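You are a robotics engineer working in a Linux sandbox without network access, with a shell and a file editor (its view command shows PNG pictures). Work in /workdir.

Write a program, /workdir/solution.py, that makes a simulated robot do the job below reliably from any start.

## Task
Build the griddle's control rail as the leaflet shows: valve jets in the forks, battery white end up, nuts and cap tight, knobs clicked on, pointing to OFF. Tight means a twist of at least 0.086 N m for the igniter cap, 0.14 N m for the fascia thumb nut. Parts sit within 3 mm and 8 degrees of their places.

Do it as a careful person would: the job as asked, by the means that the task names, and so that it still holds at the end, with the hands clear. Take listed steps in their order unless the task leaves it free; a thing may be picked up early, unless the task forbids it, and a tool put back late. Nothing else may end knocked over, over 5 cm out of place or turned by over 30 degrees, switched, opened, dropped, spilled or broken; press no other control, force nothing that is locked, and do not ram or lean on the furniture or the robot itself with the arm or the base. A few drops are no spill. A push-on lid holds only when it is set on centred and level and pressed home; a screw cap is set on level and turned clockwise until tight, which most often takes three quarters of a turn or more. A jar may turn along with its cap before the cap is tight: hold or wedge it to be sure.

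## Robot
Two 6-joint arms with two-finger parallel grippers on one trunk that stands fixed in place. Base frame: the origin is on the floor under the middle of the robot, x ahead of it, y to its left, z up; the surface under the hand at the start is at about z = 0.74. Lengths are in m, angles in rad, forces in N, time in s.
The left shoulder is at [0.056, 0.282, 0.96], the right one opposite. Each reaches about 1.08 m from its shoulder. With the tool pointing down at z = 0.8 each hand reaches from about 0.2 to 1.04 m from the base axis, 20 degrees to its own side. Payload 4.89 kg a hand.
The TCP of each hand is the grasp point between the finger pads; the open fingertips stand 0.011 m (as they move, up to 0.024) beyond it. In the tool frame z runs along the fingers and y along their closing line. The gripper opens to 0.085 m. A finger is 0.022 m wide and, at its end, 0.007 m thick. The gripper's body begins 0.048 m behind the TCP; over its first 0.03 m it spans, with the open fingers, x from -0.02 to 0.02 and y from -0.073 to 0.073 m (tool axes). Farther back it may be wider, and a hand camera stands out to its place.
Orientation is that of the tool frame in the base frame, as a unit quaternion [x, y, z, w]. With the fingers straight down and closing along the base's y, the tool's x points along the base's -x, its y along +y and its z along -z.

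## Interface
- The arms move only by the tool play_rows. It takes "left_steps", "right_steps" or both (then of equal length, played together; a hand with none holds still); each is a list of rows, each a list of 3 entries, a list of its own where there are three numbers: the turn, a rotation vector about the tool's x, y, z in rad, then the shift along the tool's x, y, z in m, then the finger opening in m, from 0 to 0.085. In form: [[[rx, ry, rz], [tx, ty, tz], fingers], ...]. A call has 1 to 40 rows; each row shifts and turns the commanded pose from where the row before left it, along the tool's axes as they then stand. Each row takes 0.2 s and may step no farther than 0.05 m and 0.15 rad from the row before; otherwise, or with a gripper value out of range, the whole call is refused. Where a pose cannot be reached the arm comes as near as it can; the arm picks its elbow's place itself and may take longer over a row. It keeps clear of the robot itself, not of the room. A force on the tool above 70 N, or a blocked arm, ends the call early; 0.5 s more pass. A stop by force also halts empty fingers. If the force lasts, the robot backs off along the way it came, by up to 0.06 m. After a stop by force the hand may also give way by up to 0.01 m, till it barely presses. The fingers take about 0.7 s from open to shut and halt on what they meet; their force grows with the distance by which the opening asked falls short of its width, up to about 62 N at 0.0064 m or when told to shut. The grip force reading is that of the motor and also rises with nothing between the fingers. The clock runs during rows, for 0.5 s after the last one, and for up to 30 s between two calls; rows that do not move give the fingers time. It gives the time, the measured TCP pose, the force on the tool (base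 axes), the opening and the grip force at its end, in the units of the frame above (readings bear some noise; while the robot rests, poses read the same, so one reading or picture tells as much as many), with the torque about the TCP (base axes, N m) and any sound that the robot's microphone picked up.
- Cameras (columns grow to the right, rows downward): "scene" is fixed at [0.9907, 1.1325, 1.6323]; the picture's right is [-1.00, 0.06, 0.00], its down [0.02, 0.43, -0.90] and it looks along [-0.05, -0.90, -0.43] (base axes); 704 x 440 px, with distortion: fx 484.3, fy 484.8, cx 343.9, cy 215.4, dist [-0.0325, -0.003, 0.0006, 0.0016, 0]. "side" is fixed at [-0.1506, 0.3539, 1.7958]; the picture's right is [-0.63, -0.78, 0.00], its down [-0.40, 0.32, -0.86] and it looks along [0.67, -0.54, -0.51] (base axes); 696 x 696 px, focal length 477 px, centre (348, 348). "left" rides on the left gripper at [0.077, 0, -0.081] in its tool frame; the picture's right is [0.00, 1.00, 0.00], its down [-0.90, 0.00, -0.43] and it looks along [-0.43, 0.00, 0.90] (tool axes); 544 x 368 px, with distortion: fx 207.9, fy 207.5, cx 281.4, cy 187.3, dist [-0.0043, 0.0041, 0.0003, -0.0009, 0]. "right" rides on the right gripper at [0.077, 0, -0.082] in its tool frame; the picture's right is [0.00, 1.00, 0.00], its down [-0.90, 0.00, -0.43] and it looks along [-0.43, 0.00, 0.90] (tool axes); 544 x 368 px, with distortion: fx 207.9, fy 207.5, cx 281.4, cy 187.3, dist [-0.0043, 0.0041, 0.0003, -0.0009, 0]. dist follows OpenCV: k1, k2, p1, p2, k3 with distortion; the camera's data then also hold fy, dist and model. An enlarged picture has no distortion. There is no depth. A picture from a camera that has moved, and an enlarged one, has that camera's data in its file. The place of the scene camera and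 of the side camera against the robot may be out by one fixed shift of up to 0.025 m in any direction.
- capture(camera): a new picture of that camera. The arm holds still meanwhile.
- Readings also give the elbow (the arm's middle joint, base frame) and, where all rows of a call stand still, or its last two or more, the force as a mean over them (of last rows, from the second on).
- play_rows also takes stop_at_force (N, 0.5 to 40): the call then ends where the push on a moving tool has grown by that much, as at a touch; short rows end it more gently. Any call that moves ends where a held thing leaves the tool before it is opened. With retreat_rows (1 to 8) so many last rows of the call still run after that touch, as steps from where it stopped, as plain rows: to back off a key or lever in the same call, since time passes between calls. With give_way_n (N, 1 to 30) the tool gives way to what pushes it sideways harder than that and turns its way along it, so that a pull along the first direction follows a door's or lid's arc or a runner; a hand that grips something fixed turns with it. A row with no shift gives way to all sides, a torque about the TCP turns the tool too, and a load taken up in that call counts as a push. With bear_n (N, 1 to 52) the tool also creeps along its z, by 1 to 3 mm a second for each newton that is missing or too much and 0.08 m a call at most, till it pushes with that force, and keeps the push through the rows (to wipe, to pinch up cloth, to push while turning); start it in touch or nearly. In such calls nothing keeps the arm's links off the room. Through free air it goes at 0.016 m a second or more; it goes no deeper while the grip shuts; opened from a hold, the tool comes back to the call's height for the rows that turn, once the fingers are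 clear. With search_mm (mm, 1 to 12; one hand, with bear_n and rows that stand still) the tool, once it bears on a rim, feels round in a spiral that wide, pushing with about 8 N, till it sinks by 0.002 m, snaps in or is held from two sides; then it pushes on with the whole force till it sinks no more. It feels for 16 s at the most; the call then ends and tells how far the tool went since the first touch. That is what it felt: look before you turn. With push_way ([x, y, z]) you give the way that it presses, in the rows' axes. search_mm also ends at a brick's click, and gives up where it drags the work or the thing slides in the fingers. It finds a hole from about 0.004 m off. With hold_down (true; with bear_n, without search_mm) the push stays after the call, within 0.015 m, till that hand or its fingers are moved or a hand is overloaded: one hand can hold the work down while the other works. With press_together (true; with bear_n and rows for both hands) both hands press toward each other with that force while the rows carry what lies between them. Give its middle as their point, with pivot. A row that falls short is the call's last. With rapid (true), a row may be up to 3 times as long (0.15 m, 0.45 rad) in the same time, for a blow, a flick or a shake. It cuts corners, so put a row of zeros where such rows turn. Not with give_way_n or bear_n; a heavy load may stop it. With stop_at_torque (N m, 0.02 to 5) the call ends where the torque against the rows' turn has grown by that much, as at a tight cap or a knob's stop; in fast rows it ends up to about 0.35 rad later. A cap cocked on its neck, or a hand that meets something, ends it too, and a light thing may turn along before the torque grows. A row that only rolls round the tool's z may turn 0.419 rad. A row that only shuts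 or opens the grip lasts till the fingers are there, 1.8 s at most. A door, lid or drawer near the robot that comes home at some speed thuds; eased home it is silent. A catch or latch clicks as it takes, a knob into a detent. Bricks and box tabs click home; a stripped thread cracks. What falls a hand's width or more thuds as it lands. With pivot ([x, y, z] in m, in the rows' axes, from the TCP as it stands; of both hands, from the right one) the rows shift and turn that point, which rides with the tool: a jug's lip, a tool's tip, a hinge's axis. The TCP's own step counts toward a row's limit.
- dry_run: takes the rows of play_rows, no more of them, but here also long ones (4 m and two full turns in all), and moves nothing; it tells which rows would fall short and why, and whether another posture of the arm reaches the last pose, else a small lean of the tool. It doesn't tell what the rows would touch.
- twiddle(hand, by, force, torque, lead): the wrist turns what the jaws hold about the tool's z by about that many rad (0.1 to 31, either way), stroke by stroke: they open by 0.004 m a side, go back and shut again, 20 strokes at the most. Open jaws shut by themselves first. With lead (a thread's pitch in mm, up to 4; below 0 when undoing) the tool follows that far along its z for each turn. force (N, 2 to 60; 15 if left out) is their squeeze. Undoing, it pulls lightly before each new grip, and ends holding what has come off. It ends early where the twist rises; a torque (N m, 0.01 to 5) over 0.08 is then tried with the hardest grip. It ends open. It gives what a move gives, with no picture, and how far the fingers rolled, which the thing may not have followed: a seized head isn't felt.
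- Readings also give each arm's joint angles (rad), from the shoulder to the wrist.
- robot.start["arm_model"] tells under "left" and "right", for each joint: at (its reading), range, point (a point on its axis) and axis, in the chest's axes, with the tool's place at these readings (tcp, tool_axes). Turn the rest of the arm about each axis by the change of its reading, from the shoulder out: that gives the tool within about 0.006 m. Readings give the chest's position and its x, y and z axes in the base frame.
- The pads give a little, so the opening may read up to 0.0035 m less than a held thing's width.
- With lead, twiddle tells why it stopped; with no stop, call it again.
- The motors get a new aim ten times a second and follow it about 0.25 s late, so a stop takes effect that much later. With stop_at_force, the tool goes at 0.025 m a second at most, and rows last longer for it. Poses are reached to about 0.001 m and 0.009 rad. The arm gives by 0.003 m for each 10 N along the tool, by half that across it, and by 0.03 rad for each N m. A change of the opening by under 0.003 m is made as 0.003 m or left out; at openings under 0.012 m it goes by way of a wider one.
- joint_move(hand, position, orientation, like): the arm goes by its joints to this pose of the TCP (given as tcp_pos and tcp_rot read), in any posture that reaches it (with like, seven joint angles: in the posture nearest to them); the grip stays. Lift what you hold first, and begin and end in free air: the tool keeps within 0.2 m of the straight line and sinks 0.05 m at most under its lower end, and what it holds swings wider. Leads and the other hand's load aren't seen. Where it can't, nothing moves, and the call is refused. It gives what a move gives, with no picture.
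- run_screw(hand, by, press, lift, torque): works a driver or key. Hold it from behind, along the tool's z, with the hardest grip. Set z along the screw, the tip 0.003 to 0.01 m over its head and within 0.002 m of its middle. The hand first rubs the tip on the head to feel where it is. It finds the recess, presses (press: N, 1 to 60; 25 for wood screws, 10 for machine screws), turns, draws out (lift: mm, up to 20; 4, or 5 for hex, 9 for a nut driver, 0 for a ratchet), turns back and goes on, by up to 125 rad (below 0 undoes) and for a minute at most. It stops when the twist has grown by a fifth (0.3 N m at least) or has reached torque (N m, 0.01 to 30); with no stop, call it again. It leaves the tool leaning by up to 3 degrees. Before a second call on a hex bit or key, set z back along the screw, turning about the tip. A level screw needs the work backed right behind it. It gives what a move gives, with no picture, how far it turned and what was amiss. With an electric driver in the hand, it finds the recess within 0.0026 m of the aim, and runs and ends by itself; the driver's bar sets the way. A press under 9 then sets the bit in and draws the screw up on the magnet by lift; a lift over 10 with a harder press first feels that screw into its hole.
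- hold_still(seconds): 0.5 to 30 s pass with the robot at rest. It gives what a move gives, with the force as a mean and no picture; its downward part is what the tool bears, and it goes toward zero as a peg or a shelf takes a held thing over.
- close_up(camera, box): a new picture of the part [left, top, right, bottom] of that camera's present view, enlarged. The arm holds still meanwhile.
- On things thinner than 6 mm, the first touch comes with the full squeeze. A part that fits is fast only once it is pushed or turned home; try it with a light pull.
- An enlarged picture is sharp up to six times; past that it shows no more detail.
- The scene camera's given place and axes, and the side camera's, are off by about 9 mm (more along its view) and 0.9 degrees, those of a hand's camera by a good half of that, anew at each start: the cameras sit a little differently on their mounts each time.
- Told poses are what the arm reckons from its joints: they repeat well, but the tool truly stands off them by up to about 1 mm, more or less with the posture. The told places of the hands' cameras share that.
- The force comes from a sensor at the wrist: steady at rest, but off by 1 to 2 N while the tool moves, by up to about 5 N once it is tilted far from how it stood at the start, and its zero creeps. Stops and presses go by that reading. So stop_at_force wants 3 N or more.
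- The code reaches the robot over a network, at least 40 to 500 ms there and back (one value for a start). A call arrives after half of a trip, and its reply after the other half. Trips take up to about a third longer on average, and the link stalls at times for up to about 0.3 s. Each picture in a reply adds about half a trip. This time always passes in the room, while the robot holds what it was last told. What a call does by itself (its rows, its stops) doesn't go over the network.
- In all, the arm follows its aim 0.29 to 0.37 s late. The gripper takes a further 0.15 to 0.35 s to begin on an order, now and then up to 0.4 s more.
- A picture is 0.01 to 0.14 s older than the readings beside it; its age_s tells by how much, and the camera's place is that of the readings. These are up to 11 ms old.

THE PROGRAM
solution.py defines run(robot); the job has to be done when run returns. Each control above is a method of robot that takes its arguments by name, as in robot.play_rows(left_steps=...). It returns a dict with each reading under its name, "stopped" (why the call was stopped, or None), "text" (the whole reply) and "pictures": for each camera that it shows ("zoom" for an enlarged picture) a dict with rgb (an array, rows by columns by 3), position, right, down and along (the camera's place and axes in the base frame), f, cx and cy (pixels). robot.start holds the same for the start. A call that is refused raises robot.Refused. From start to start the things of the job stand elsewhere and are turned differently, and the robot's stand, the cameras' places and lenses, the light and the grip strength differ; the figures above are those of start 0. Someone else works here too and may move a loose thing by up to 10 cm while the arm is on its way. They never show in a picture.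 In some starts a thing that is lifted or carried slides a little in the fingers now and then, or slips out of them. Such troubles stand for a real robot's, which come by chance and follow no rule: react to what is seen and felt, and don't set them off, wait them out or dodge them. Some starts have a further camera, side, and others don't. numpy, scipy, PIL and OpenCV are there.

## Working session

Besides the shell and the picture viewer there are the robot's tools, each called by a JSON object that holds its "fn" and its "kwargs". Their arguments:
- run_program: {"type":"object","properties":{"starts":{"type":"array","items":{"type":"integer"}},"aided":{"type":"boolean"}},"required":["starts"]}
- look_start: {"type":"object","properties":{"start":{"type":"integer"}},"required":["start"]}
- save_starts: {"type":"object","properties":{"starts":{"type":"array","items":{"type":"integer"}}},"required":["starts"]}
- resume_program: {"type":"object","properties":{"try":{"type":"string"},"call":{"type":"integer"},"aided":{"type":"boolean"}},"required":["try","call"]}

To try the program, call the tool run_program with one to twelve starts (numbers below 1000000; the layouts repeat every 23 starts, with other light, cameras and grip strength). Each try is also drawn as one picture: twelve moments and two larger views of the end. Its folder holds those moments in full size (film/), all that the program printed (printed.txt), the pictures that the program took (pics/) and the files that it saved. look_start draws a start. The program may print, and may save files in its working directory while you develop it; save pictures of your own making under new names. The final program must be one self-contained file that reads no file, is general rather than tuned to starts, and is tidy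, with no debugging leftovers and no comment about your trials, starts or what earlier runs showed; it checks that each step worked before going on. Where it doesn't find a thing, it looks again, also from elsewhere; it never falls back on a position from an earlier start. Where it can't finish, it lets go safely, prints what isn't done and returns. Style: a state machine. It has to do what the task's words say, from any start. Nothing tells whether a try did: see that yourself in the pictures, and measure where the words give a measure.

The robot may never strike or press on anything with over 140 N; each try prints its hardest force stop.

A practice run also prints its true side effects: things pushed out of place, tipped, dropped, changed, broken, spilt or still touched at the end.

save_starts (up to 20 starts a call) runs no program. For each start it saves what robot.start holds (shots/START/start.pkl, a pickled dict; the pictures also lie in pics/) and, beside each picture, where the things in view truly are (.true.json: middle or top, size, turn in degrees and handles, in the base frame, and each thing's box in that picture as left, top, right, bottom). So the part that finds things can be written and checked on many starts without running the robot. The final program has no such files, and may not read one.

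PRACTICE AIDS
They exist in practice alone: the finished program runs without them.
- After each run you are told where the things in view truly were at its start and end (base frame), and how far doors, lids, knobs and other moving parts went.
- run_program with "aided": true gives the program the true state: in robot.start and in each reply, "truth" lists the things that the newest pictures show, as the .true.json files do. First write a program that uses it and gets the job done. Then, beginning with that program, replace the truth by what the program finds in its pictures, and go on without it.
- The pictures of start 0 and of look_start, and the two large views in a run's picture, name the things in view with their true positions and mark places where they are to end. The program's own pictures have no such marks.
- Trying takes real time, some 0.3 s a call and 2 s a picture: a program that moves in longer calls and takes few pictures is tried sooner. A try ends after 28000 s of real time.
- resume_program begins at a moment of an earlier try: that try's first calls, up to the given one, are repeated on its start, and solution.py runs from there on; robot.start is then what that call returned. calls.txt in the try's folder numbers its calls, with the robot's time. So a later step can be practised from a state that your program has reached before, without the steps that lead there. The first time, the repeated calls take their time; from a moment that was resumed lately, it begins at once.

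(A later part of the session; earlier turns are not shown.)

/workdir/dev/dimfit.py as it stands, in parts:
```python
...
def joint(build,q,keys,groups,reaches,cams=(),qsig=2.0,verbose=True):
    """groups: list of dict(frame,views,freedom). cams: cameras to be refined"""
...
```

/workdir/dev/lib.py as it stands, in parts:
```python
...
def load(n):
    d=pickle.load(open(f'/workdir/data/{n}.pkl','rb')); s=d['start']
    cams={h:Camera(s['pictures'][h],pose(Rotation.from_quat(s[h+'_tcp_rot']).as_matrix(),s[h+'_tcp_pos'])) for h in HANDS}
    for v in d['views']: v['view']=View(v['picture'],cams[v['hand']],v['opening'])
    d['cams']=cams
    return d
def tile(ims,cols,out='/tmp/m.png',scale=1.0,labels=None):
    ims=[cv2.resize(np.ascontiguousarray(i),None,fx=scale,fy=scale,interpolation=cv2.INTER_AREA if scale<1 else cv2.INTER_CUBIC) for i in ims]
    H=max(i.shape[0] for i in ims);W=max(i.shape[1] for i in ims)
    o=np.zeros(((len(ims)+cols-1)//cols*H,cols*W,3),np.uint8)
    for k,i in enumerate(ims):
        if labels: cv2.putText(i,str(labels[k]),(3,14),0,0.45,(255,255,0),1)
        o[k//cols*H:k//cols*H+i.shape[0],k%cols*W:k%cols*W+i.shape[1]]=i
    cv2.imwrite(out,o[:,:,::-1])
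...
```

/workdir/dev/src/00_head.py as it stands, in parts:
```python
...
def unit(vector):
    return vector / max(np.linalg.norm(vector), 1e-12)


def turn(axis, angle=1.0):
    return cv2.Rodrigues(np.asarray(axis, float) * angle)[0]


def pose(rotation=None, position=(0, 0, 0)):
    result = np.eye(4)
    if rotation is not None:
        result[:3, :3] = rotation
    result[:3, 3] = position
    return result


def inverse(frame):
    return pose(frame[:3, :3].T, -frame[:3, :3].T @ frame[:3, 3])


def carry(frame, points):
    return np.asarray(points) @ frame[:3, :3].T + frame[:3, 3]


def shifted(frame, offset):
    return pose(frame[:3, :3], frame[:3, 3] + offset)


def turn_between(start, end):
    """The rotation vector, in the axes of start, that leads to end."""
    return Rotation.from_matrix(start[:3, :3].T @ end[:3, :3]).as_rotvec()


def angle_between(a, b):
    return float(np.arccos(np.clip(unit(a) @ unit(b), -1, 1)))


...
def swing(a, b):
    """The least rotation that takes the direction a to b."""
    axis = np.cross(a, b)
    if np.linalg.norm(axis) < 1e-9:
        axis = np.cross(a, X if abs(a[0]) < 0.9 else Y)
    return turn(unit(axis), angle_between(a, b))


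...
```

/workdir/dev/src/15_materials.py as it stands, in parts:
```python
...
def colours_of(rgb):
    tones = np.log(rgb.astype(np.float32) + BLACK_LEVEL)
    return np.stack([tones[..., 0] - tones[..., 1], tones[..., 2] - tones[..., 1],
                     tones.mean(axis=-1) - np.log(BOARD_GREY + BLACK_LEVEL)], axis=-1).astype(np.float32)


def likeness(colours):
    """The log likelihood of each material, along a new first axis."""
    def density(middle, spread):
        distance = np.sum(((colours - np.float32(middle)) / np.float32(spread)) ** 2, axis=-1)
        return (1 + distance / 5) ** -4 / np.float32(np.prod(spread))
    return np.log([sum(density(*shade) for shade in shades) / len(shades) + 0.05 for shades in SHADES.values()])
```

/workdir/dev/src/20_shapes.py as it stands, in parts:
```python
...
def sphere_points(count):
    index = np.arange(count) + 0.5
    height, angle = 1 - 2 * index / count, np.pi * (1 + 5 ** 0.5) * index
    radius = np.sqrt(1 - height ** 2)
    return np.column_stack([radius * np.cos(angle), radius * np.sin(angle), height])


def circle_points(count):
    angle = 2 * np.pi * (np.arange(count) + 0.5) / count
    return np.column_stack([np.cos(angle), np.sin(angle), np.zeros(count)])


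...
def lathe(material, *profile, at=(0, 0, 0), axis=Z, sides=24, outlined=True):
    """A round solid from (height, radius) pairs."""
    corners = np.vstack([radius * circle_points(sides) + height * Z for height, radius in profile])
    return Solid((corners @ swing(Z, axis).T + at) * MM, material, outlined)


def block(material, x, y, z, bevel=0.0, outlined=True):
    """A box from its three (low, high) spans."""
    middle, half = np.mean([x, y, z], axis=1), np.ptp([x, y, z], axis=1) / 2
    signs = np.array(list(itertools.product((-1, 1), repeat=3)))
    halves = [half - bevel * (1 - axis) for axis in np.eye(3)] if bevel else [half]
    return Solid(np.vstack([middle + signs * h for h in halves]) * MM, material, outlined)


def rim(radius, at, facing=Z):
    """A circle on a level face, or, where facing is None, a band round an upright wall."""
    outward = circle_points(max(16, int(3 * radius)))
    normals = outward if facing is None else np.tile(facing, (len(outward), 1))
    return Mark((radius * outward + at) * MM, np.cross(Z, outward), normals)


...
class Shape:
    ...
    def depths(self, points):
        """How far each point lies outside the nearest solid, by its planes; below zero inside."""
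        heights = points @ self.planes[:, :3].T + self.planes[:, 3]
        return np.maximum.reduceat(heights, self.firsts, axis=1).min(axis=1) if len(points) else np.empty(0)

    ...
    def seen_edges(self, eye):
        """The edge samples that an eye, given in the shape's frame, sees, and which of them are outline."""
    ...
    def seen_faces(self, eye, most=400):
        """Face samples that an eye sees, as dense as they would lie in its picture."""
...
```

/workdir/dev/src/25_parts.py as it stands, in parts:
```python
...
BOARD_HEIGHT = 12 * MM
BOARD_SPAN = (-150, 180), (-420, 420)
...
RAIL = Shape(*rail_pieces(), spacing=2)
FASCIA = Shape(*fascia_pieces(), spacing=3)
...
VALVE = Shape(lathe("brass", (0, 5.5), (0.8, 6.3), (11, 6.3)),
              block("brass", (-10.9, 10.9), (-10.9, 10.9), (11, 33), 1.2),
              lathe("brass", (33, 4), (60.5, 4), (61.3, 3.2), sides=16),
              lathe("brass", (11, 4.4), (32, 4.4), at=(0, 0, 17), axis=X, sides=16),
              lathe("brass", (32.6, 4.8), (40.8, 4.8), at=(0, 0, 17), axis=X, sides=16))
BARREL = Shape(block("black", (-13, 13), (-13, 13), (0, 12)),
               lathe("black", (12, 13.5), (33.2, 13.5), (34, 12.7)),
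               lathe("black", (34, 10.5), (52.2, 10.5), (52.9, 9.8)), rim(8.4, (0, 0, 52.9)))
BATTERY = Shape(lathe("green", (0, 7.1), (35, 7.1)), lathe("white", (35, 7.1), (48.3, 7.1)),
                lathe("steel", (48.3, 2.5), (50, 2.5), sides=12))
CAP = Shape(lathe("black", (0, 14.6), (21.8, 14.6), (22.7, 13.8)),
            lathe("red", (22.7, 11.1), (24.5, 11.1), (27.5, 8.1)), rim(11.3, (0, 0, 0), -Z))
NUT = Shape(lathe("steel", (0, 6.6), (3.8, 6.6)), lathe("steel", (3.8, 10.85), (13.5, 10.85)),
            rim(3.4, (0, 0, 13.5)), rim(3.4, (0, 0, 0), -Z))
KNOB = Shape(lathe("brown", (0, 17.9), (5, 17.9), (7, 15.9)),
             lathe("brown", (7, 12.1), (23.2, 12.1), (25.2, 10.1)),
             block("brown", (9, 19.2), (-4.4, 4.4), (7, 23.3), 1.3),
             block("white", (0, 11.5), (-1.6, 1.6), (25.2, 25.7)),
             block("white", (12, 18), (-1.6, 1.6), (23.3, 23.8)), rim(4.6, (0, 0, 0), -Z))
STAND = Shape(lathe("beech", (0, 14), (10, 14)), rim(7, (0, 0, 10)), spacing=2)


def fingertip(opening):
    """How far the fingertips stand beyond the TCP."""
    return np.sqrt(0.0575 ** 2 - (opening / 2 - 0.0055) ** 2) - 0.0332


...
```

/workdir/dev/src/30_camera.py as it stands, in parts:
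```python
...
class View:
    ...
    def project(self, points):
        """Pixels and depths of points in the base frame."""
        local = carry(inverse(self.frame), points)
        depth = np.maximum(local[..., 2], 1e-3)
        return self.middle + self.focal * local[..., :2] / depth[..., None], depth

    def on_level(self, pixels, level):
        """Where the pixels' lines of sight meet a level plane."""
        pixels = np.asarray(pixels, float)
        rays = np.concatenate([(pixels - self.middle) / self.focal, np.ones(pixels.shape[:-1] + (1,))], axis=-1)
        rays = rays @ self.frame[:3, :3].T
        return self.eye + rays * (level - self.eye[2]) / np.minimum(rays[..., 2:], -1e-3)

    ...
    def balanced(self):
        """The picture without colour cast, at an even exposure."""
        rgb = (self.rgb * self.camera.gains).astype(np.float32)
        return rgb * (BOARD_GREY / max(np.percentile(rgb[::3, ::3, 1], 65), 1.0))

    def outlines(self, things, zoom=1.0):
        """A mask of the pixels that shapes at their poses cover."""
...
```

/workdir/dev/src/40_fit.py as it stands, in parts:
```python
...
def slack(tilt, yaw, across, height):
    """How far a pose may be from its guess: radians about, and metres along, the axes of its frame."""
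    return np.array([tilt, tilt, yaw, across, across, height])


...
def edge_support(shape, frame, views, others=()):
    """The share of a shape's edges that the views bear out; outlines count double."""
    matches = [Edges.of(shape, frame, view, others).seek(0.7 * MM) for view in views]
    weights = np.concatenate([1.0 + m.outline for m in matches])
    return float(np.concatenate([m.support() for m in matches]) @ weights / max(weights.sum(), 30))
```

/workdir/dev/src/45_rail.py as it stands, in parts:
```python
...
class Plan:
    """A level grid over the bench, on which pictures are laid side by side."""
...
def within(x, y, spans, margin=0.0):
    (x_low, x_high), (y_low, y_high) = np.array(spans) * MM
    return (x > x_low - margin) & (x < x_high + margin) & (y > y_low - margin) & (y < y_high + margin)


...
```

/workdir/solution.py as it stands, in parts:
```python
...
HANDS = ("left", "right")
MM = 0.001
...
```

View /tmp/m.png

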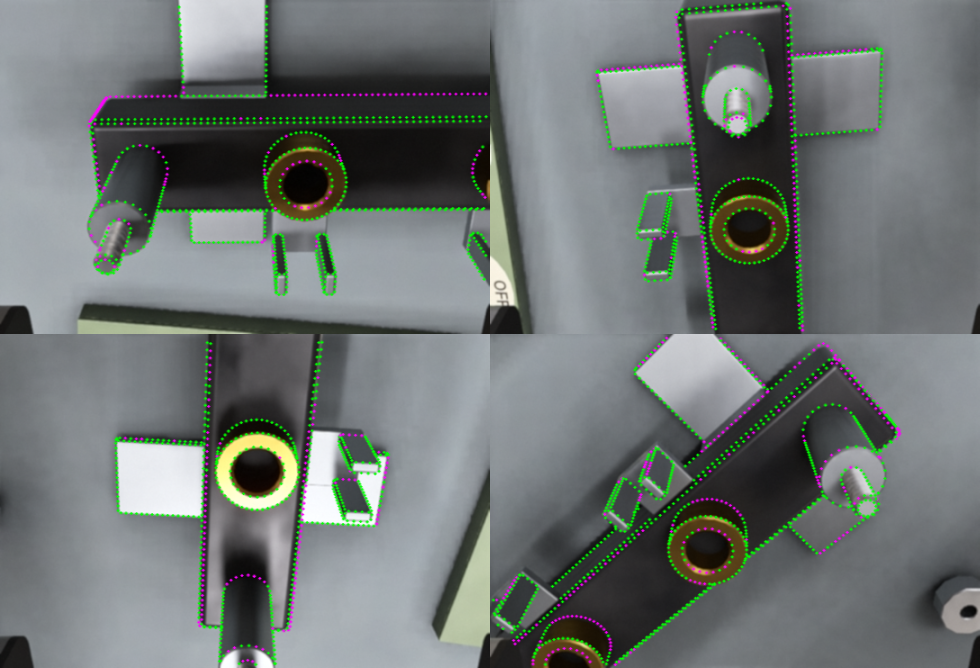

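```bash
cd /workdir/dev && python3 - <<'E'
p='/workdir/dev/src/20_shapes.py'; s=open(p).read()
s+='''
    def aspect(self, eye):
        """A thinned-out set of the edge and face samples seen from about that direction."""
        key = tuple(np.round(unit(eye - self.centre) * 7).astype(int))
        if key not in self._aspects:
            eye = self.centre + 0.19 * unit(np.array(key, float))
            edges, outline = self.seen_edges(eye)
            edges = np.concatenate([edges, edges[outline]])
            self._aspects[key] = edges[::len(edges) // 110 + 1], self.seen_faces(eye, 90)
        return self._aspects[key]

    def lowest(self, frame):
        return float(carry(frame, self.corners)[:, 2].min())
'''
open(p,'w').write(s)
p='/workdir/dev/src/25_parts.py'; s=open(p).read()
s=s.replace('''KNOB = Shape(lathe("brown", (0, 17.9), (5, 17.9), (7, 15.9)),''','''KNOB = Shape(lathe("brown", (0, 17.9), (4.8, 17.9), (6.5, 16.1)),''').replace('lathe("brown", (7, 12.1), (23.2, 12.1)','lathe("brown", (6.5, 12.1), (23.2, 12.1)').replace('(-4.4, 4.4), (7, 23.3)','(-4.4, 4.4), (6, 23.3)')
s=s.replace('''STAND = Shape(lathe("beech", (0, 14), (10, 14)), rim(7, (0, 0, 10)), spacing=2)
''','''STANDS = Shape(*[lathe("beech", (0, 14), (12, 14), at=(x, y, 0), sides=16)
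                 for x, y in [*itertools.product((-70, 30), (280, 355)), (-110, 80)]], spacing=3)
''')
open(p,'w').write(s)
E
cat > _g.py <<'E'
from lib import *
cal=pickle.load(open('/workdir/data/cal2.pk','rb'))
ims=[]
for n in (11,17,0,14):
    d=load(n)
    for h in HANDS: _,d['cams'][h].correction,d['cams'][h].gains=cal[n,h]
    R=cal[n,'right'][0]; R=pose(None,R[:3,3])
    sv=[v['view'] for v in d['views'] if v['tag']=='survey']
    pl=Plan(shifted(R,[0,0,.012]),(-.23,.2),(-.1,.45),.001)
    v=sv[1]; im,sh=pl.lay(v,np.clip(v.balanced(),0,255).astype(np.uint8)); im=im.copy()
    for x,y in [*itertools.product((-70, 30), (280, 355)), (-110, 80)]: cv2.circle(im,(y+100,x+230),15,(0,255,0),1)
    ims.append(im)
tile(ims,2,scale=.9)
E
python3 _g.py
```

```text
(no output)
```

View /tmp/m.png

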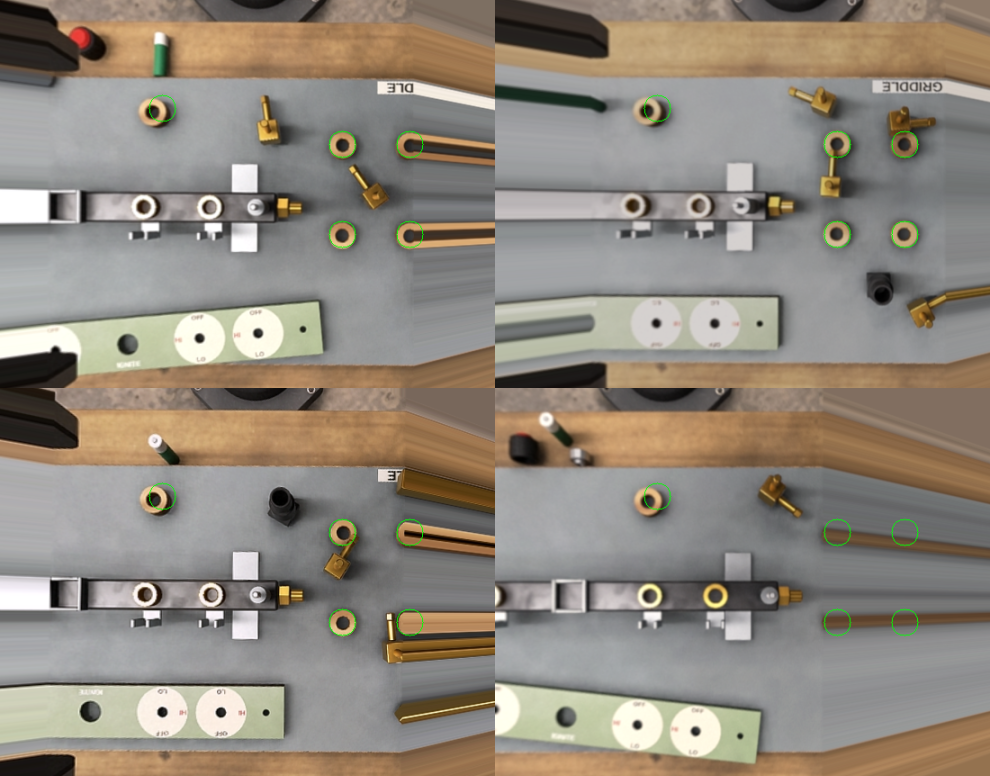

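```bash
cd /workdir/dev && cat >> lib.py <<'E'
def load2(n):
    d=load(n); cal=pickle.load(open('/workdir/data/cal2.pk','rb'))
    for h in HANDS: _,d['cams'][h].correction,d['cams'][h].gains=cal[n,h]
    d['rail']=pose(None,[*cal[n,'right'][0][:2,3],0.752]); return d
def tw(a,b): return np.r_[np.degrees(turn_between(a,b)),1000*(b[:3,3]-a[:3,3])].round(2)
E
cat > _g.py <<'E'
from lib import *
from dimfit import joint
def st(q): return Shape(lathe('beech',(0,q['r']),(q['h'],q['r']),at=(q['x'],q['y'],0)),rim(q['b'],(q['x'],q['y'],q['h'])))
gs=[]
for n in (0,3,11,14,17,19):
    d=load2(n); gs.append(dict(frame=d['rail'],views=[v['view'] for v in d['views']],freedom=slack(1e-4,1e-4,.0005,1e-4)))
joint(st,dict(r=14,h=20,x=-105,y=70,b=7.5),list('rhxyb'),gs,(5,4,3,2,1,1))
joint(st,dict(r=14,h=12,x=-70,y=280,b=7),list('rhxyb'),gs,(3,2,1,1))
E
python3 _g.py
```

```text
support 0.785 {'r': 14.82, 'h': 13.54, 'x': -105.0, 'y': 69.95, 'b': 7.73}
support 0.746 {'r': 14.31, 'h': 12.09, 'x': -70.16, 'y': 279.83, 'b': 7.22}
```

```bash
cd /workdir/dev && python3 - <<'E'
p='/workdir/dev/src/25_parts.py'; s=open(p).read()
old=s[s.index('STANDS = Shape'):s.index('def fingertip')]
s=s.replace(old,'''STANDS = Shape(*[lathe("beech", (0, 14.4), (12, 14.4), at=(x, y, 0), sides=16)
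                 for x, y in itertools.product((-70, 30), (280, 355))],
               lathe("beech", (0, 14.9), (14, 14.9), at=(-105, 70, 0), sides=16), spacing=3)
NAME_PLATE = Shape(block("white", (-149, -130), (316, 420), (0, 0.5)), spacing=10)


@dataclass(frozen=True, eq=False)
class Kind:
    """A kind of part. period is the turn about its axis that leaves it the same, or zero if any turn does."""
    name: str
    shape: Shape
    count: int
    period: float
    telltales: tuple


KINDS = {kind.name: kind for kind in (
    Kind("barrel", BARREL, 1, np.pi / 2, ("black",)),
    Kind("valve", VALVE, 4, 2 * np.pi, ("brass",)),
    Kind("fascia", FASCIA, 1, 2 * np.pi, ()),
    Kind("nut", NUT, 2, 0.0, ("steel", "white")),
    Kind("battery", BATTERY, 1, 0.0, ("green", "white")),
    Kind("cap", CAP, 1, 0.0, ("black", "red")),
    Kind("knob", KNOB, 4, 2 * np.pi, ("brown",)))}


@dataclass(eq=False)
class Part:
    kind: Kind
    frame: np.ndarray
    score: float = 0.0

    @property
    def body(self):
        return self.kind.shape, self.frame

    @property
    def centre(self):
        return carry(self.frame, self.kind.shape.centre)

    @property
    def tilt(self):
        return angle_between(self.frame[:3, 2], Z)


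''')
open(p,'w').write(s)
E
cat > src/48_bench.py <<'E'

# --------------------------------------------------------------------------
# The bench: what is known to be where
# --------------------------------------------------------------------------

class Bench:
    """The table, the board with the rail, and the parts found so far."""

    def __init__(self, rail, views):
        self.rail = rail
        self.loose, self.fitted = [], []
        self.table_span = self._table_span(views)

    def _table_span(self, views):
        plan = Plan(shifted(self.rail, -BOARD_HEIGHT * Z), (-0.4, 0.21), (-0.9, 0.9), 0.004)
        x, y = plan.local[..., 0], plan.local[..., 1]
        top = within(x, y, BOARD_SPAN, 0.012)
        for view in views:
            colours, shown = plan.lay(view, colours_of(view.balanced()))
            alike = likeness(colours)
            top |= shown & (alike[MATERIALS.index("wood")] > alike[MATERIALS.index("other")] + 2.5)
        rows = ndimage.binary_closing(top[:, np.abs(y[0]) < 0.4].mean(axis=1) > 0.5, iterations=2)
        columns = ndimage.binary_closing(top[np.abs(x[:, 0]) < 0.14].mean(axis=0) > 0.4, iterations=2)
        spans = []
        for inside, places in ((rows, x[:, 0]), (columns, y[0])):
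            runs, _ = ndimage.label(inside)
            run = places[runs == runs[np.abs(places).argmin()]]
            spans.append((run.min() / MM, run.max() / MM))
        return spans

    @property
    def level(self):
        return self.rail[2, 3]

    def local(self, points):
        return carry(inverse(self.rail), points)

    def on_board(self, points, margin=0.0):
        local = self.local(points)
        return within(local[..., 0], local[..., 1], BOARD_SPAN, margin)

    def on_table(self, points, margin=0.0):
        local = self.local(points)
        return within(local[..., 0], local[..., 1], self.table_span, margin)

    def ground(self, points, margin=0.0):
        return self.level - BOARD_HEIGHT * ~self.on_board(points, margin)

    def clearance(self, shape, frame):
        """How far a shape floats above the table or the board."""
        points = carry(frame, np.vstack([shape.corners, shape.edge_points]))
        return float(np.min(points[:, 2] - self.ground(points, -MM)))

    def bodies(self, without=()):
        """Everything that stands on the table or the board, as shapes with their poses."""
        return ([(RAIL, self.rail), (STANDS, self.rail), (NAME_PLATE, self.rail)]
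                + [part.body for part in self.loose + self.fitted if part not in without])

    def missing(self, kind):
        return kind.count - sum(part.kind is kind for part in self.loose + self.fitted)
E
cat > src/50_search.py <<'E'

# --------------------------------------------------------------------------
# Finding loose parts
# --------------------------------------------------------------------------

PART_MATERIALS = ("brass", "black", "red", "brown", "green", "white", "steel", "sage")
GOOD_SCORE, FAIR_SCORE = 0.6, 0.45


def disc(radius):
    size = 2 * max(1, int(round(radius))) + 1
    return cv2.getStructuringElement(cv2.MORPH_ELLIPSE, (size, size))


@dataclass
class Seed:
    """A patch of a picture that nothing known explains."""
    point: np.ndarray
    kinds: list
    promise: float


class Chart:
    """A view on a coarse grid: the evidence for each material, and for edges in each direction."""

    PITCH, DIRECTIONS, BORDER = 1.4 * MM, 6, 70

    def __init__(self, view, bench, bodies):
        self.view, self.bench = view, bench
        distance = np.linalg.norm(view.on_level((view.size - 1) / 2, bench.level + 0.015) - view.eye)
        self.zoom = min(1.0, distance / (view.focal * self.PITCH))
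        self.size = np.round(view.size * self.zoom).astype(int)
        colours = colours_of(cv2.resize(view.balanced(), self.size, interpolation=cv2.INTER_AREA))
        self.alike = likeness(colours)
        pixels = (np.dstack(np.meshgrid(*map(np.arange, self.size))) + 0.5) / self.zoom - 0.5
        places = view.on_level(pixels, bench.level)
        self.off_table = ~bench.on_table(view.on_level(pixels, bench.level - BOARD_HEIGHT), -2 * MM)
        self.ground = np.maximum(np.where(bench.on_board(places, 6 * MM), self.alike[MATERIALS.index("mat")], -3),
                                 np.where(bench.on_board(places, -5 * MM), -3, self.alike[MATERIALS.index("wood")]))
        lightness = np.clip(128 + 80 * colours[..., 2], 0, 255).astype(np.uint8)
        contrast = np.abs(lightness.astype(int) - cv2.medianBlur(lightness, 31)) / 80
        self.speckled = (contrast > 0.13) & bench.on_board(places, -4 * MM)
        self.hidden = cv2.dilate(view.outlines(view.blockers, self.zoom), disc(2)) > 0
        self.explain(bodies)

    def explain(self, bodies):
        """Takes the given shapes as known."""
        self.known = (cv2.dilate(self.view.outlines(bodies, self.zoom), disc(2.4)) > 0) | self.off_table
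        best = self.alike[[MATERIALS.index(name) for name in PART_MATERIALS]].max(axis=0)
        evidence = np.clip(np.minimum(self.alike - self.ground, self.alike - best + 2.5) / 2, -1, 1)
        self.evidence = (np.where(self.known, np.minimum(evidence, 0.2), evidence) * ~self.hidden).astype(np.float32)
        self.odd = ((best > self.ground + 1.5) | self.speckled) & ~self.known & ~self.hidden
        self.__dict__.pop("layers", None)

    def seeds(self):
        patches, count = ndimage.label(cv2.morphologyEx(self.odd.astype(np.uint8), cv2.MORPH_CLOSE, disc(1)))
        thick = ndimage.binary_erosion(patches > 0)
        seeds = []
        for patch in np.flatnonzero(np.bincount(patches[thick], minlength=count + 1) >= 6):
            rows, columns = np.nonzero(patches == patch)
            pixel = (np.array([columns.mean(), rows.mean()]) + 0.5) / self.zoom - 0.5
            point = self.view.on_level(pixel, self.bench.level + 0.012)
            area = len(rows) * (np.linalg.norm(point - self.view.eye) / (self.view.focal * self.zoom * MM)) ** 2
            shares = dict(zip(MATERIALS, (self.evidence[:, rows, columns] > 0.6).mean(axis=1)))
            shares["steel"] = max(shares["steel"], 0.2 * (area < 900))
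            ranks = {kind: sum(shares[name] for name in kind.telltales) for kind in KINDS.values()}
            kinds = sorted((kind for kind in ranks if ranks[kind] > 0.12), key=ranks.get, reverse=True)
            if kinds and area > 45:
                seeds.append(Seed(point, kinds, min(area / 400, 1, 3000 / area) * min(0.3 + ranks[kinds[0]], 1)))
        return seeds

    @functools.cached_property
    def layers(self):
        tones = cv2.resize(self.view.tones, 2 * self.size, interpolation=cv2.INTER_AREA)
        across, down = (cv2.Sobel(tones, cv2.CV_32F, *order, scale=0.125) for order in ((1, 0), (0, 1)))
        doubled = np.mean((across + 1j * down) ** 2, axis=2)
        slope = np.sqrt(np.abs(doubled))
        strength = slope ** 2 / (slope ** 2 + 0.045 ** 2)
        edges = []
        for direction in np.arange(self.DIRECTIONS) * np.pi / self.DIRECTIONS:
            layer = strength * np.maximum(0, np.cos(np.angle(doubled) - 2 * direction)) ** 2
            layer = cv2.GaussianBlur(cv2.resize(layer.astype(np.float32), self.size, interpolation=cv2.INTER_AREA),
                                     (0, 0), 0.7)
            edges.append((layer - 0.7 * cv2.blur(layer, (13, 13))) * np.where(self.known, 0.4, 1) * ~self.hidden)
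        layers = np.concatenate([edges, self.evidence]).astype(np.float32)
        return np.pad(layers, ((0, 0), (self.BORDER,) * 2, (self.BORDER,) * 2))

    def match(self, shape, frame, half):
        """How well a shape at a pose matches, for each shift of it in the chart by up to half."""
        edges, faces = shape.aspect(carry(inverse(frame), self.view.eye))
        points = np.vstack([shape.edge_points[edges], shape.face_points[faces],
                            shape.edge_points[edges] + MM * shape.tangents[edges]])
        pixels = (self.view.project(carry(frame, points))[0] + 0.5) * self.zoom - 0.5
        count = len(edges) + len(faces)
        runs = pixels[count:] - pixels[:len(edges)]
        directions = np.round(np.arctan2(-runs[:, 0], runs[:, 1]) / np.pi * self.DIRECTIONS) % self.DIRECTIONS
        layers = np.concatenate([directions.astype(int), self.DIRECTIONS + shape.face_materials[faces]])
        windows = np.lib.stride_tricks.sliding_window_view(self.layers, (2 * half + 1,) * 2, axis=(1, 2))
        corners = np.clip(np.round(pixels[:count]).astype(int) + self.BORDER - half, 0,
                          np.array(windows.shape[2:0:-1]) - 1)
        patches = windows[layers, corners[:, 1], corners[:, 0]]
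        return patches[:len(edges)].mean(axis=0) + 0.3 * patches[len(edges):].mean(axis=0)

    def colour_support(self, shape, frame):
        """How well the colours bear a shape out, less what looks like more of it just outside its outline."""
        faces = shape.seen_faces(carry(inverse(frame), self.view.eye))
        pixels = (self.view.project(carry(frame, shape.face_points[faces]))[0] + 0.5) * self.zoom
        columns, rows = np.clip(pixels.astype(int), 0, self.size - 1).T
        materials = shape.face_materials[faces]
        inside = np.minimum(self.evidence[materials, rows, columns] + 0.4, 1).mean()
        outline = self.view.outlines([(shape, frame)], self.zoom)
        ring = cv2.dilate(outline, disc(3)) > cv2.dilate(outline, disc(1))
        spill = np.any(self.evidence[np.unique(materials)][:, ring] > 0.6, axis=0).mean() if ring.any() else 1.0
        return float(inside - 1.5 * spill)


def orientations(kind, upright):
    """The orientations to try: standing only, or all the others."""
    step = np.radians(10 if upright else 18)
    spins = [turn(Z, angle) for angle in np.arange(0, kind.period - 0.01, step)] or [np.eye(3)]
    if upright:
        return spins
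    axes = np.vstack([sphere_points(150 if kind.period else 400), circle_points(24), -Z])
    return [swing(Z, axis) @ spin for axis in axes for spin in spins]


def likely_poses(shape, rotations, charts, point, span, lows, most):
    """The best few poses of a shape near a point, with its lowest corner at one of the given levels."""
    across = np.arange(-span, span + MM, 1.5 * MM)
    heights = np.arange(min(lows), max(lows) + shape.radius + 2 * MM, 2 * MM)
    centres = np.stack(np.meshgrid(heights, point[0] + across, point[1] + across, indexing="ij"), -1)[..., [1, 2, 0]]
    middle = np.array([point[0], point[1], np.mean(lows) + 0.6 * shape.radius])
    lookups = []
    for chart in charts:
        shifts = np.round((chart.view.project(centres)[0] - chart.view.project(middle)[0]) * chart.zoom).astype(int)
        half = min(np.abs(shifts).max(), 40)
        columns, rows = np.moveaxis(np.clip(shifts + half, 0, 2 * half), -1, 0)
        lookups.append((chart, half, rows * (2 * half + 1) + columns))
    found = []
    for rotation in rotations:
        rise = -np.min((shape.corners - shape.centre) @ rotation[2])
        floors = np.unique(np.round((np.array(lows) + rise - heights[0]) / (2 * MM)).astype(int))
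        frame = pose(rotation, middle - rotation @ shape.centre)
        total = sum(chart.match(shape, frame, half).ravel()[index[floors]] for chart, half, index in lookups)
        found.append((total.max(), shifted(frame, centres[floors].reshape(-1, 3)[total.argmax()] - middle)))
    chosen = []
    for _, frame in sorted(found, key=lambda entry: -entry[0]):
        if all(np.trace(frame[:3, :3].T @ other[:3, :3]) < 2.85 for other in chosen):
            chosen.append(frame)
            if len(chosen) == most:
                break
    return chosen


def verdict(part, charts, bench, others):
    """A score for a part at its pose: about 0.7 for a true one."""
    shape, frame = part.body
    edges = edge_support(shape, frame, [chart.view for chart in charts], others)
    colours = np.mean([chart.colour_support(shape, frame) for chart in charts])
    clearance = bench.clearance(shape, frame)
    return edges + 0.3 * (min(colours, 0.6) - 0.6) - 30 * max(-clearance - 0.002, 0) - 5 * max(clearance - 0.003, 0)


def settled(kind, guess, charts, bench, others, reaches=(4, 3, 2, 1.3, 0.8, 0.6)):
    """The part fitted to the charts' views. One that nearly stands on a level is set down flat."""
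    shape, views = kind.shape, [chart.view for chart in charts]
    part = Part(kind, fit(shape, guess, views, FREE, reaches, others=others))
    part.score = verdict(part, charts, bench, others)
    if abs(part.frame[2, 2]) > np.cos(0.14):
        frame = pose(swing(part.frame[:3, 2], Z * np.sign(part.frame[2, 2])) @ part.frame[:3, :3])
        frame = shifted(frame, part.centre - carry(frame, shape.centre))
        frame = shifted(frame, -bench.clearance(shape, frame) * Z)
        flat = Part(kind, fit(shape, frame, views, slack(1e-4, 0.3, 0.01, 0.0007), (1.5, 1, 0.6), np.eye(3), others))
        flat.score = verdict(flat, charts, bench, others) + 0.02
        if flat.score > part.score - 0.03:
            return flat
    return part


def identify(kinds, point, charts, bench, others, span=0.024):
    """The part that best explains the charts near a point, or None."""
    around = point + (span + 0.02) * np.vstack([circle_points(8), np.zeros(3)])
    grounds = bench.ground(around)
    near = [(shape, frame) for shape, frame in others
            if shape.depths(carry(inverse(frame), point[None]))[0] < span + 0.05]
    best = None
    for upright in (True, False):
        lows = np.unique(grounds) if upright else np.arange(grounds.min(), grounds.max() + MM, 4 * MM)
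        for kind in kinds:
            for guess in likely_poses(kind.shape, orientations(kind, upright), charts, point, span, lows,
                                      3 if upright else 10):
                part = settled(kind, guess, charts, bench, near)
                if best is None or part.score > best.score:
                    best = part
        if best is not None and best.score > GOOD_SCORE:
            break
    return best if best is not None and best.score > FAIR_SCORE else None
E
cat > _h.py <<'E'
from lib import *
NM={'gas valve':'valve','igniter barrel':'barrel','igniter battery':'battery','igniter cap':'cap','fascia thumb nut':'nut','burner knob':'knob'}
for n in map(int,sys.argv[1:]):
    d=load2(n); sv=[v['view'] for v in d['views'] if v['tag']=='survey']
    B=Bench(d['rail'],sv)
    t=[t for t in d['truth'] if t['name']=='control fascia'][0]; B.loose.append(Part(KINDS['fascia'],pose(turn(Z,np.radians(t['yaw']+90)),[*t['centre'][:2],t['foot_top_z'][0]])))
    t0=time.time(); ch=[Chart(v,B,B.bodies()) for v in sv]; seeds=sorted([s for c in ch for s in c.seeds()],key=lambda s:-s.promise)
    T=[t for t in d['truth'] if t['name'] in NM]
    print(n,np.round(B.table_span).tolist(),len(seeds),round(time.time()-t0,1))
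    used=set()
    for t in T:
        ss=[(i,s) for i,s in enumerate(seeds) if np.linalg.norm((s.point-t['centre'])[:2])<.025]; used|={i for i,s in ss}
        print('  ',NM[t['name']],[(int(1000*np.linalg.norm((s.point-t['centre'])[:2])),round(float(s.promise),2),'/'.join(k.name[:3] for k in s.kinds)) for i,s in ss])
    print('   false',[(np.round(B.local(s.point)[:2],2).tolist(),round(float(s.promise),2),s.kinds[0].name[:3]) for i,s in enumerate(seeds) if i not in used])
    ims=[]
    for c in ch:
        im=c.view.rgb.copy(); m=cv2.resize(c.odd.astype(np.uint8),c.view.size,interpolation=0)>0; im[m]=im[m]//2+np.uint8([127,0,127]); ims.append(im)
    tile(ims,2,scale=.8)
E
python3 _h.py 0 14 11
```

```text
0 [[-216.0, 200.0], [-664.0, 532.0]] 49 0.5
   valve [(23, 0.91, 'val/nut'), (7, 0.72, 'val')]
   valve [(7, 0.79, 'val/bar/cap'), (6, 0.76, 'val/bat/nut')]
   valve [(21, 0.92, 'val/bat/nut'), (22, 0.66, 'val/nut'), (21, 0.49, 'val/nut')]
   valve [(7, 1.0, 'val'), (8, 0.79, 'val/bat/nut')]
   barrel [(6, 0.81, 'bar/cap'), (17, 0.73, 'bar/cap')]
   battery [(3, 1.0, 'bat/nut/val'), (1, 1.0, 'bat/nut')]
   knob [(6, 1.0, 'kno')]
   knob [(7, 1.0, 'kno'), (5, 1.0, 'kno/nut/bat')]
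   knob [(6, 1.0, 'kno'), (3, 0.99, 'kno')]
   knob [(2, 0.98, 'kno/bar/cap'), (22, 0.68, 'kno/nut/bat')]
   cap [(5, 1.0, 'cap/bar/kno'), (8, 1.0, 'cap/bar/kno')]
   nut [(5, 1.0, 'nut/bat/bar/cap'), (8, 1.0, 'nut/bat/kno'), (20, 0.2, 'kno/nut/bar/cap/bat')]
   nut [(3, 0.52, 'nut'), (20, 0.13, 'nut')]
   barrel [(8, 0.9, 'bar/cap/nut')]
   false [([0.16, -0.41], 0.62, 'nut'), ([0.17, -0.62], 0.56, 'kno'), ([-0.01, 0.24], 0.5, 'nut'), ([-0.01, 0.24], 0.5, 'nut'), ([0.09, 0.1], 0.5, 'nut'), ([0.02, -0.12], 0.5, 'nut'), ([0.09, -0.13], 0.5, 'nut'), ([0.13, 0.22], 0.49, 'nut'), ([0.03, 0.1], 0.49, 'nut'), ([0.02, -0.06], 0.44, 'nut'), ([0.03, 0.3], 0.34, 'nut'), ([0.18, -0.6], 0.29, 'val'), ([-0.1, 0.09], 0.29, 'nut'), ([-0.07, 0.38], 0.27, 'nut'), ([0.03, -0.15], 0.19, 'nut'), ([-0.1, 0.09], 0.18, 'nut'), ([0.03, -0.04], 0.16, 'nut'), ([-0.04, -0.15], 0.15, 'nut'), ([0.03, 0.38], 0.14, 'nut'), ([0.03, 0.19], 0.12, 'nut'), ([0.04, -0.15], 0.1, 'nut')]
14 [[-216.0, 200.0], [-704.0, 532.0]] 50 0.5
   valve [(15, 0.84, 'val/bat')]
   valve [(5, 1.0, 'val')]
   valve [(12, 0.76, 'val')]
   valve [(12, 0.69, 'val/bat/nut'), (9, 0.66, 'val')]
   barrel [(15, 1.0, 'bar/cap/nut/kno'), (21, 0.22, 'nut')]
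   battery [(3, 1.0, 'bat/nut/val'), (1, 1.0, 'bat/nut')]
   knob [(5, 1.0, 'kno'), (2, 1.0, 'kno/nut')]
   knob [(5, 1.0, 'kno')]
   knob [(3, 0.93, 'kno'), (18, 0.66, 'kno/nut/bat')]
   knob [(3, 0.83, 'kno/nut/bat'), (19, 0.77, 'kno')]
   cap [(13, 1.0, 'cap/bar/kno/nut'), (8, 1.0, 'cap/bar/kno')]
   nut [(7, 0.84, 'nut/kno/bat/bar/cap'), (7, 0.66, 'nut/bat/kno')]
   nut [(11, 0.46, 'nut'), (5, 0.43, 'nut')]
   false [([0.12, -0.41], 1.0, 'nut'), ([-0.12, -0.42], 0.94, 'nut'), ([-0.0, 0.24], 0.5, 'nut'), ([0.15, 0.2], 0.5, 'nut'), ([0.03, 0.11], 0.5, 'nut'), ([0.03, -0.06], 0.5, 'nut'), ([-0.12, -0.26], 0.5, 'nut'), ([-0.01, 0.42], 0.4, 'kno'), ([0.15, -0.18], 0.37, 'nut'), ([-0.11, 0.42], 0.37, 'nut'), ([-0.1, 0.09], 0.37, 'nut'), ([0.17, 0.41], 0.36, 'nut'), ([0.17, -0.17], 0.34, 'nut'), ([0.15, 0.21], 0.27, 'nut'), ([-0.07, 0.37], 0.27, 'nut'), ([0.03, 0.15], 0.25, 'nut'), ([0.03, 0.37], 0.22, 'nut'), ([0.03, -0.15], 0.22, 'nut'), ([-0.0, -0.22], 0.18, 'nut'), ([0.04, 0.19], 0.17, 'nut'), ([0.03, -0.13], 0.16, 'nut'), ([-0.06, 0.3], 0.16, 'nut'), ([0.17, -0.0], 0.16, 'nut'), ([0.03, 0.3], 0.13, 'nut'), ([0.02, -0.05], 0.11, 'nut'), ([0.02, 0.05], 0.1, 'nut'), ([0.04, -0.15], 0.08, 'nut'), ([0.03, 0.08], 0.08, 'nut')]
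11 [[-216.0, 200.0], [-664.0, 532.0]] 56 0.5
   valve [(3, 0.91, 'val'), (11, 0.78, 'val')]
   valve [(14, 0.9, 'val'), (9, 0.76, 'val/bat/nut')]
   valve [(7, 0.8, 'val')]
   valve [(9, 0.65, 'val/bat/nut')]
   barrel [(6, 0.78, 'bar/cap')]
   battery [(10, 1.0, 'bat/nut'), (7, 1.0, 'bat/nut')]
   knob [(4, 1.0, 'kno'), (22, 0.73, 'kno/bar/cap')]
   knob [(7, 1.0, 'kno'), (12, 1.0, 'kno/nut/bat')]
   knob [(3, 0.95, 'kno'), (3, 0.92, 'kno')]
   knob [(8, 0.98, 'kno'), (3, 0.96, 'kno')]
   cap [(3, 1.0, 'cap/kno/bar'), (12, 0.86, 'kno/cap/nut')]
   nut [(10, 0.5, 'nut'), (8, 0.49, 'nut/bat/kno'), (13, 0.38, 'nut'), (7, 0.27, 'nut/kno/bat/bar/cap'), (19, 0.17, 'nut')]
   nut [(2, 0.5, 'nut')]
   false [([0.14, -0.39], 1.0, 'nut'), ([0.17, 0.41], 0.53, 'nut'), ([-0.0, 0.24], 0.5, 'nut'), ([-0.08, 0.23], 0.5, 'nut'), ([0.13, 0.26], 0.5, 'nut'), ([0.1, 0.18], 0.5, 'nut'), ([0.02, -0.12], 0.5, 'nut'), ([0.03, 0.1], 0.45, 'nut'), ([0.08, 0.41], 0.44, 'nut'), ([0.02, -0.06], 0.39, 'nut'), ([-0.07, 0.3], 0.38, 'nut'), ([-0.0, 0.25], 0.35, 'nut'), ([0.04, 0.29], 0.3, 'nut'), ([0.13, 0.27], 0.29, 'nut'), ([0.1, 0.2], 0.28, 'nut'), ([0.12, 0.42], 0.25, 'nut'), ([0.1, 0.23], 0.21, 'nut'), ([-0.14, -0.02], 0.2, 'nut'), ([-0.1, 0.09], 0.2, 'nut'), ([-0.01, 0.22], 0.17, 'nut'), ([0.18, -0.6], 0.17, 'val'), ([0.03, -0.04], 0.17, 'nut'), ([0.13, -0.15], 0.17, 'nut'), ([0.03, -0.15], 0.16, 'nut'), ([-0.03, -0.15], 0.16, 'nut'), ([-0.1, 0.09], 0.16, 'nut'), ([-0.07, 0.38], 0.16, 'nut'), ([0.01, 0.22], 0.12, 'nut'), ([0.03, -0.08], 0.12, 'nut'), ([0.04, -0.15], 0.11, 'nut'), ([0.03, 0.19], 0.09, 'nut')]
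```

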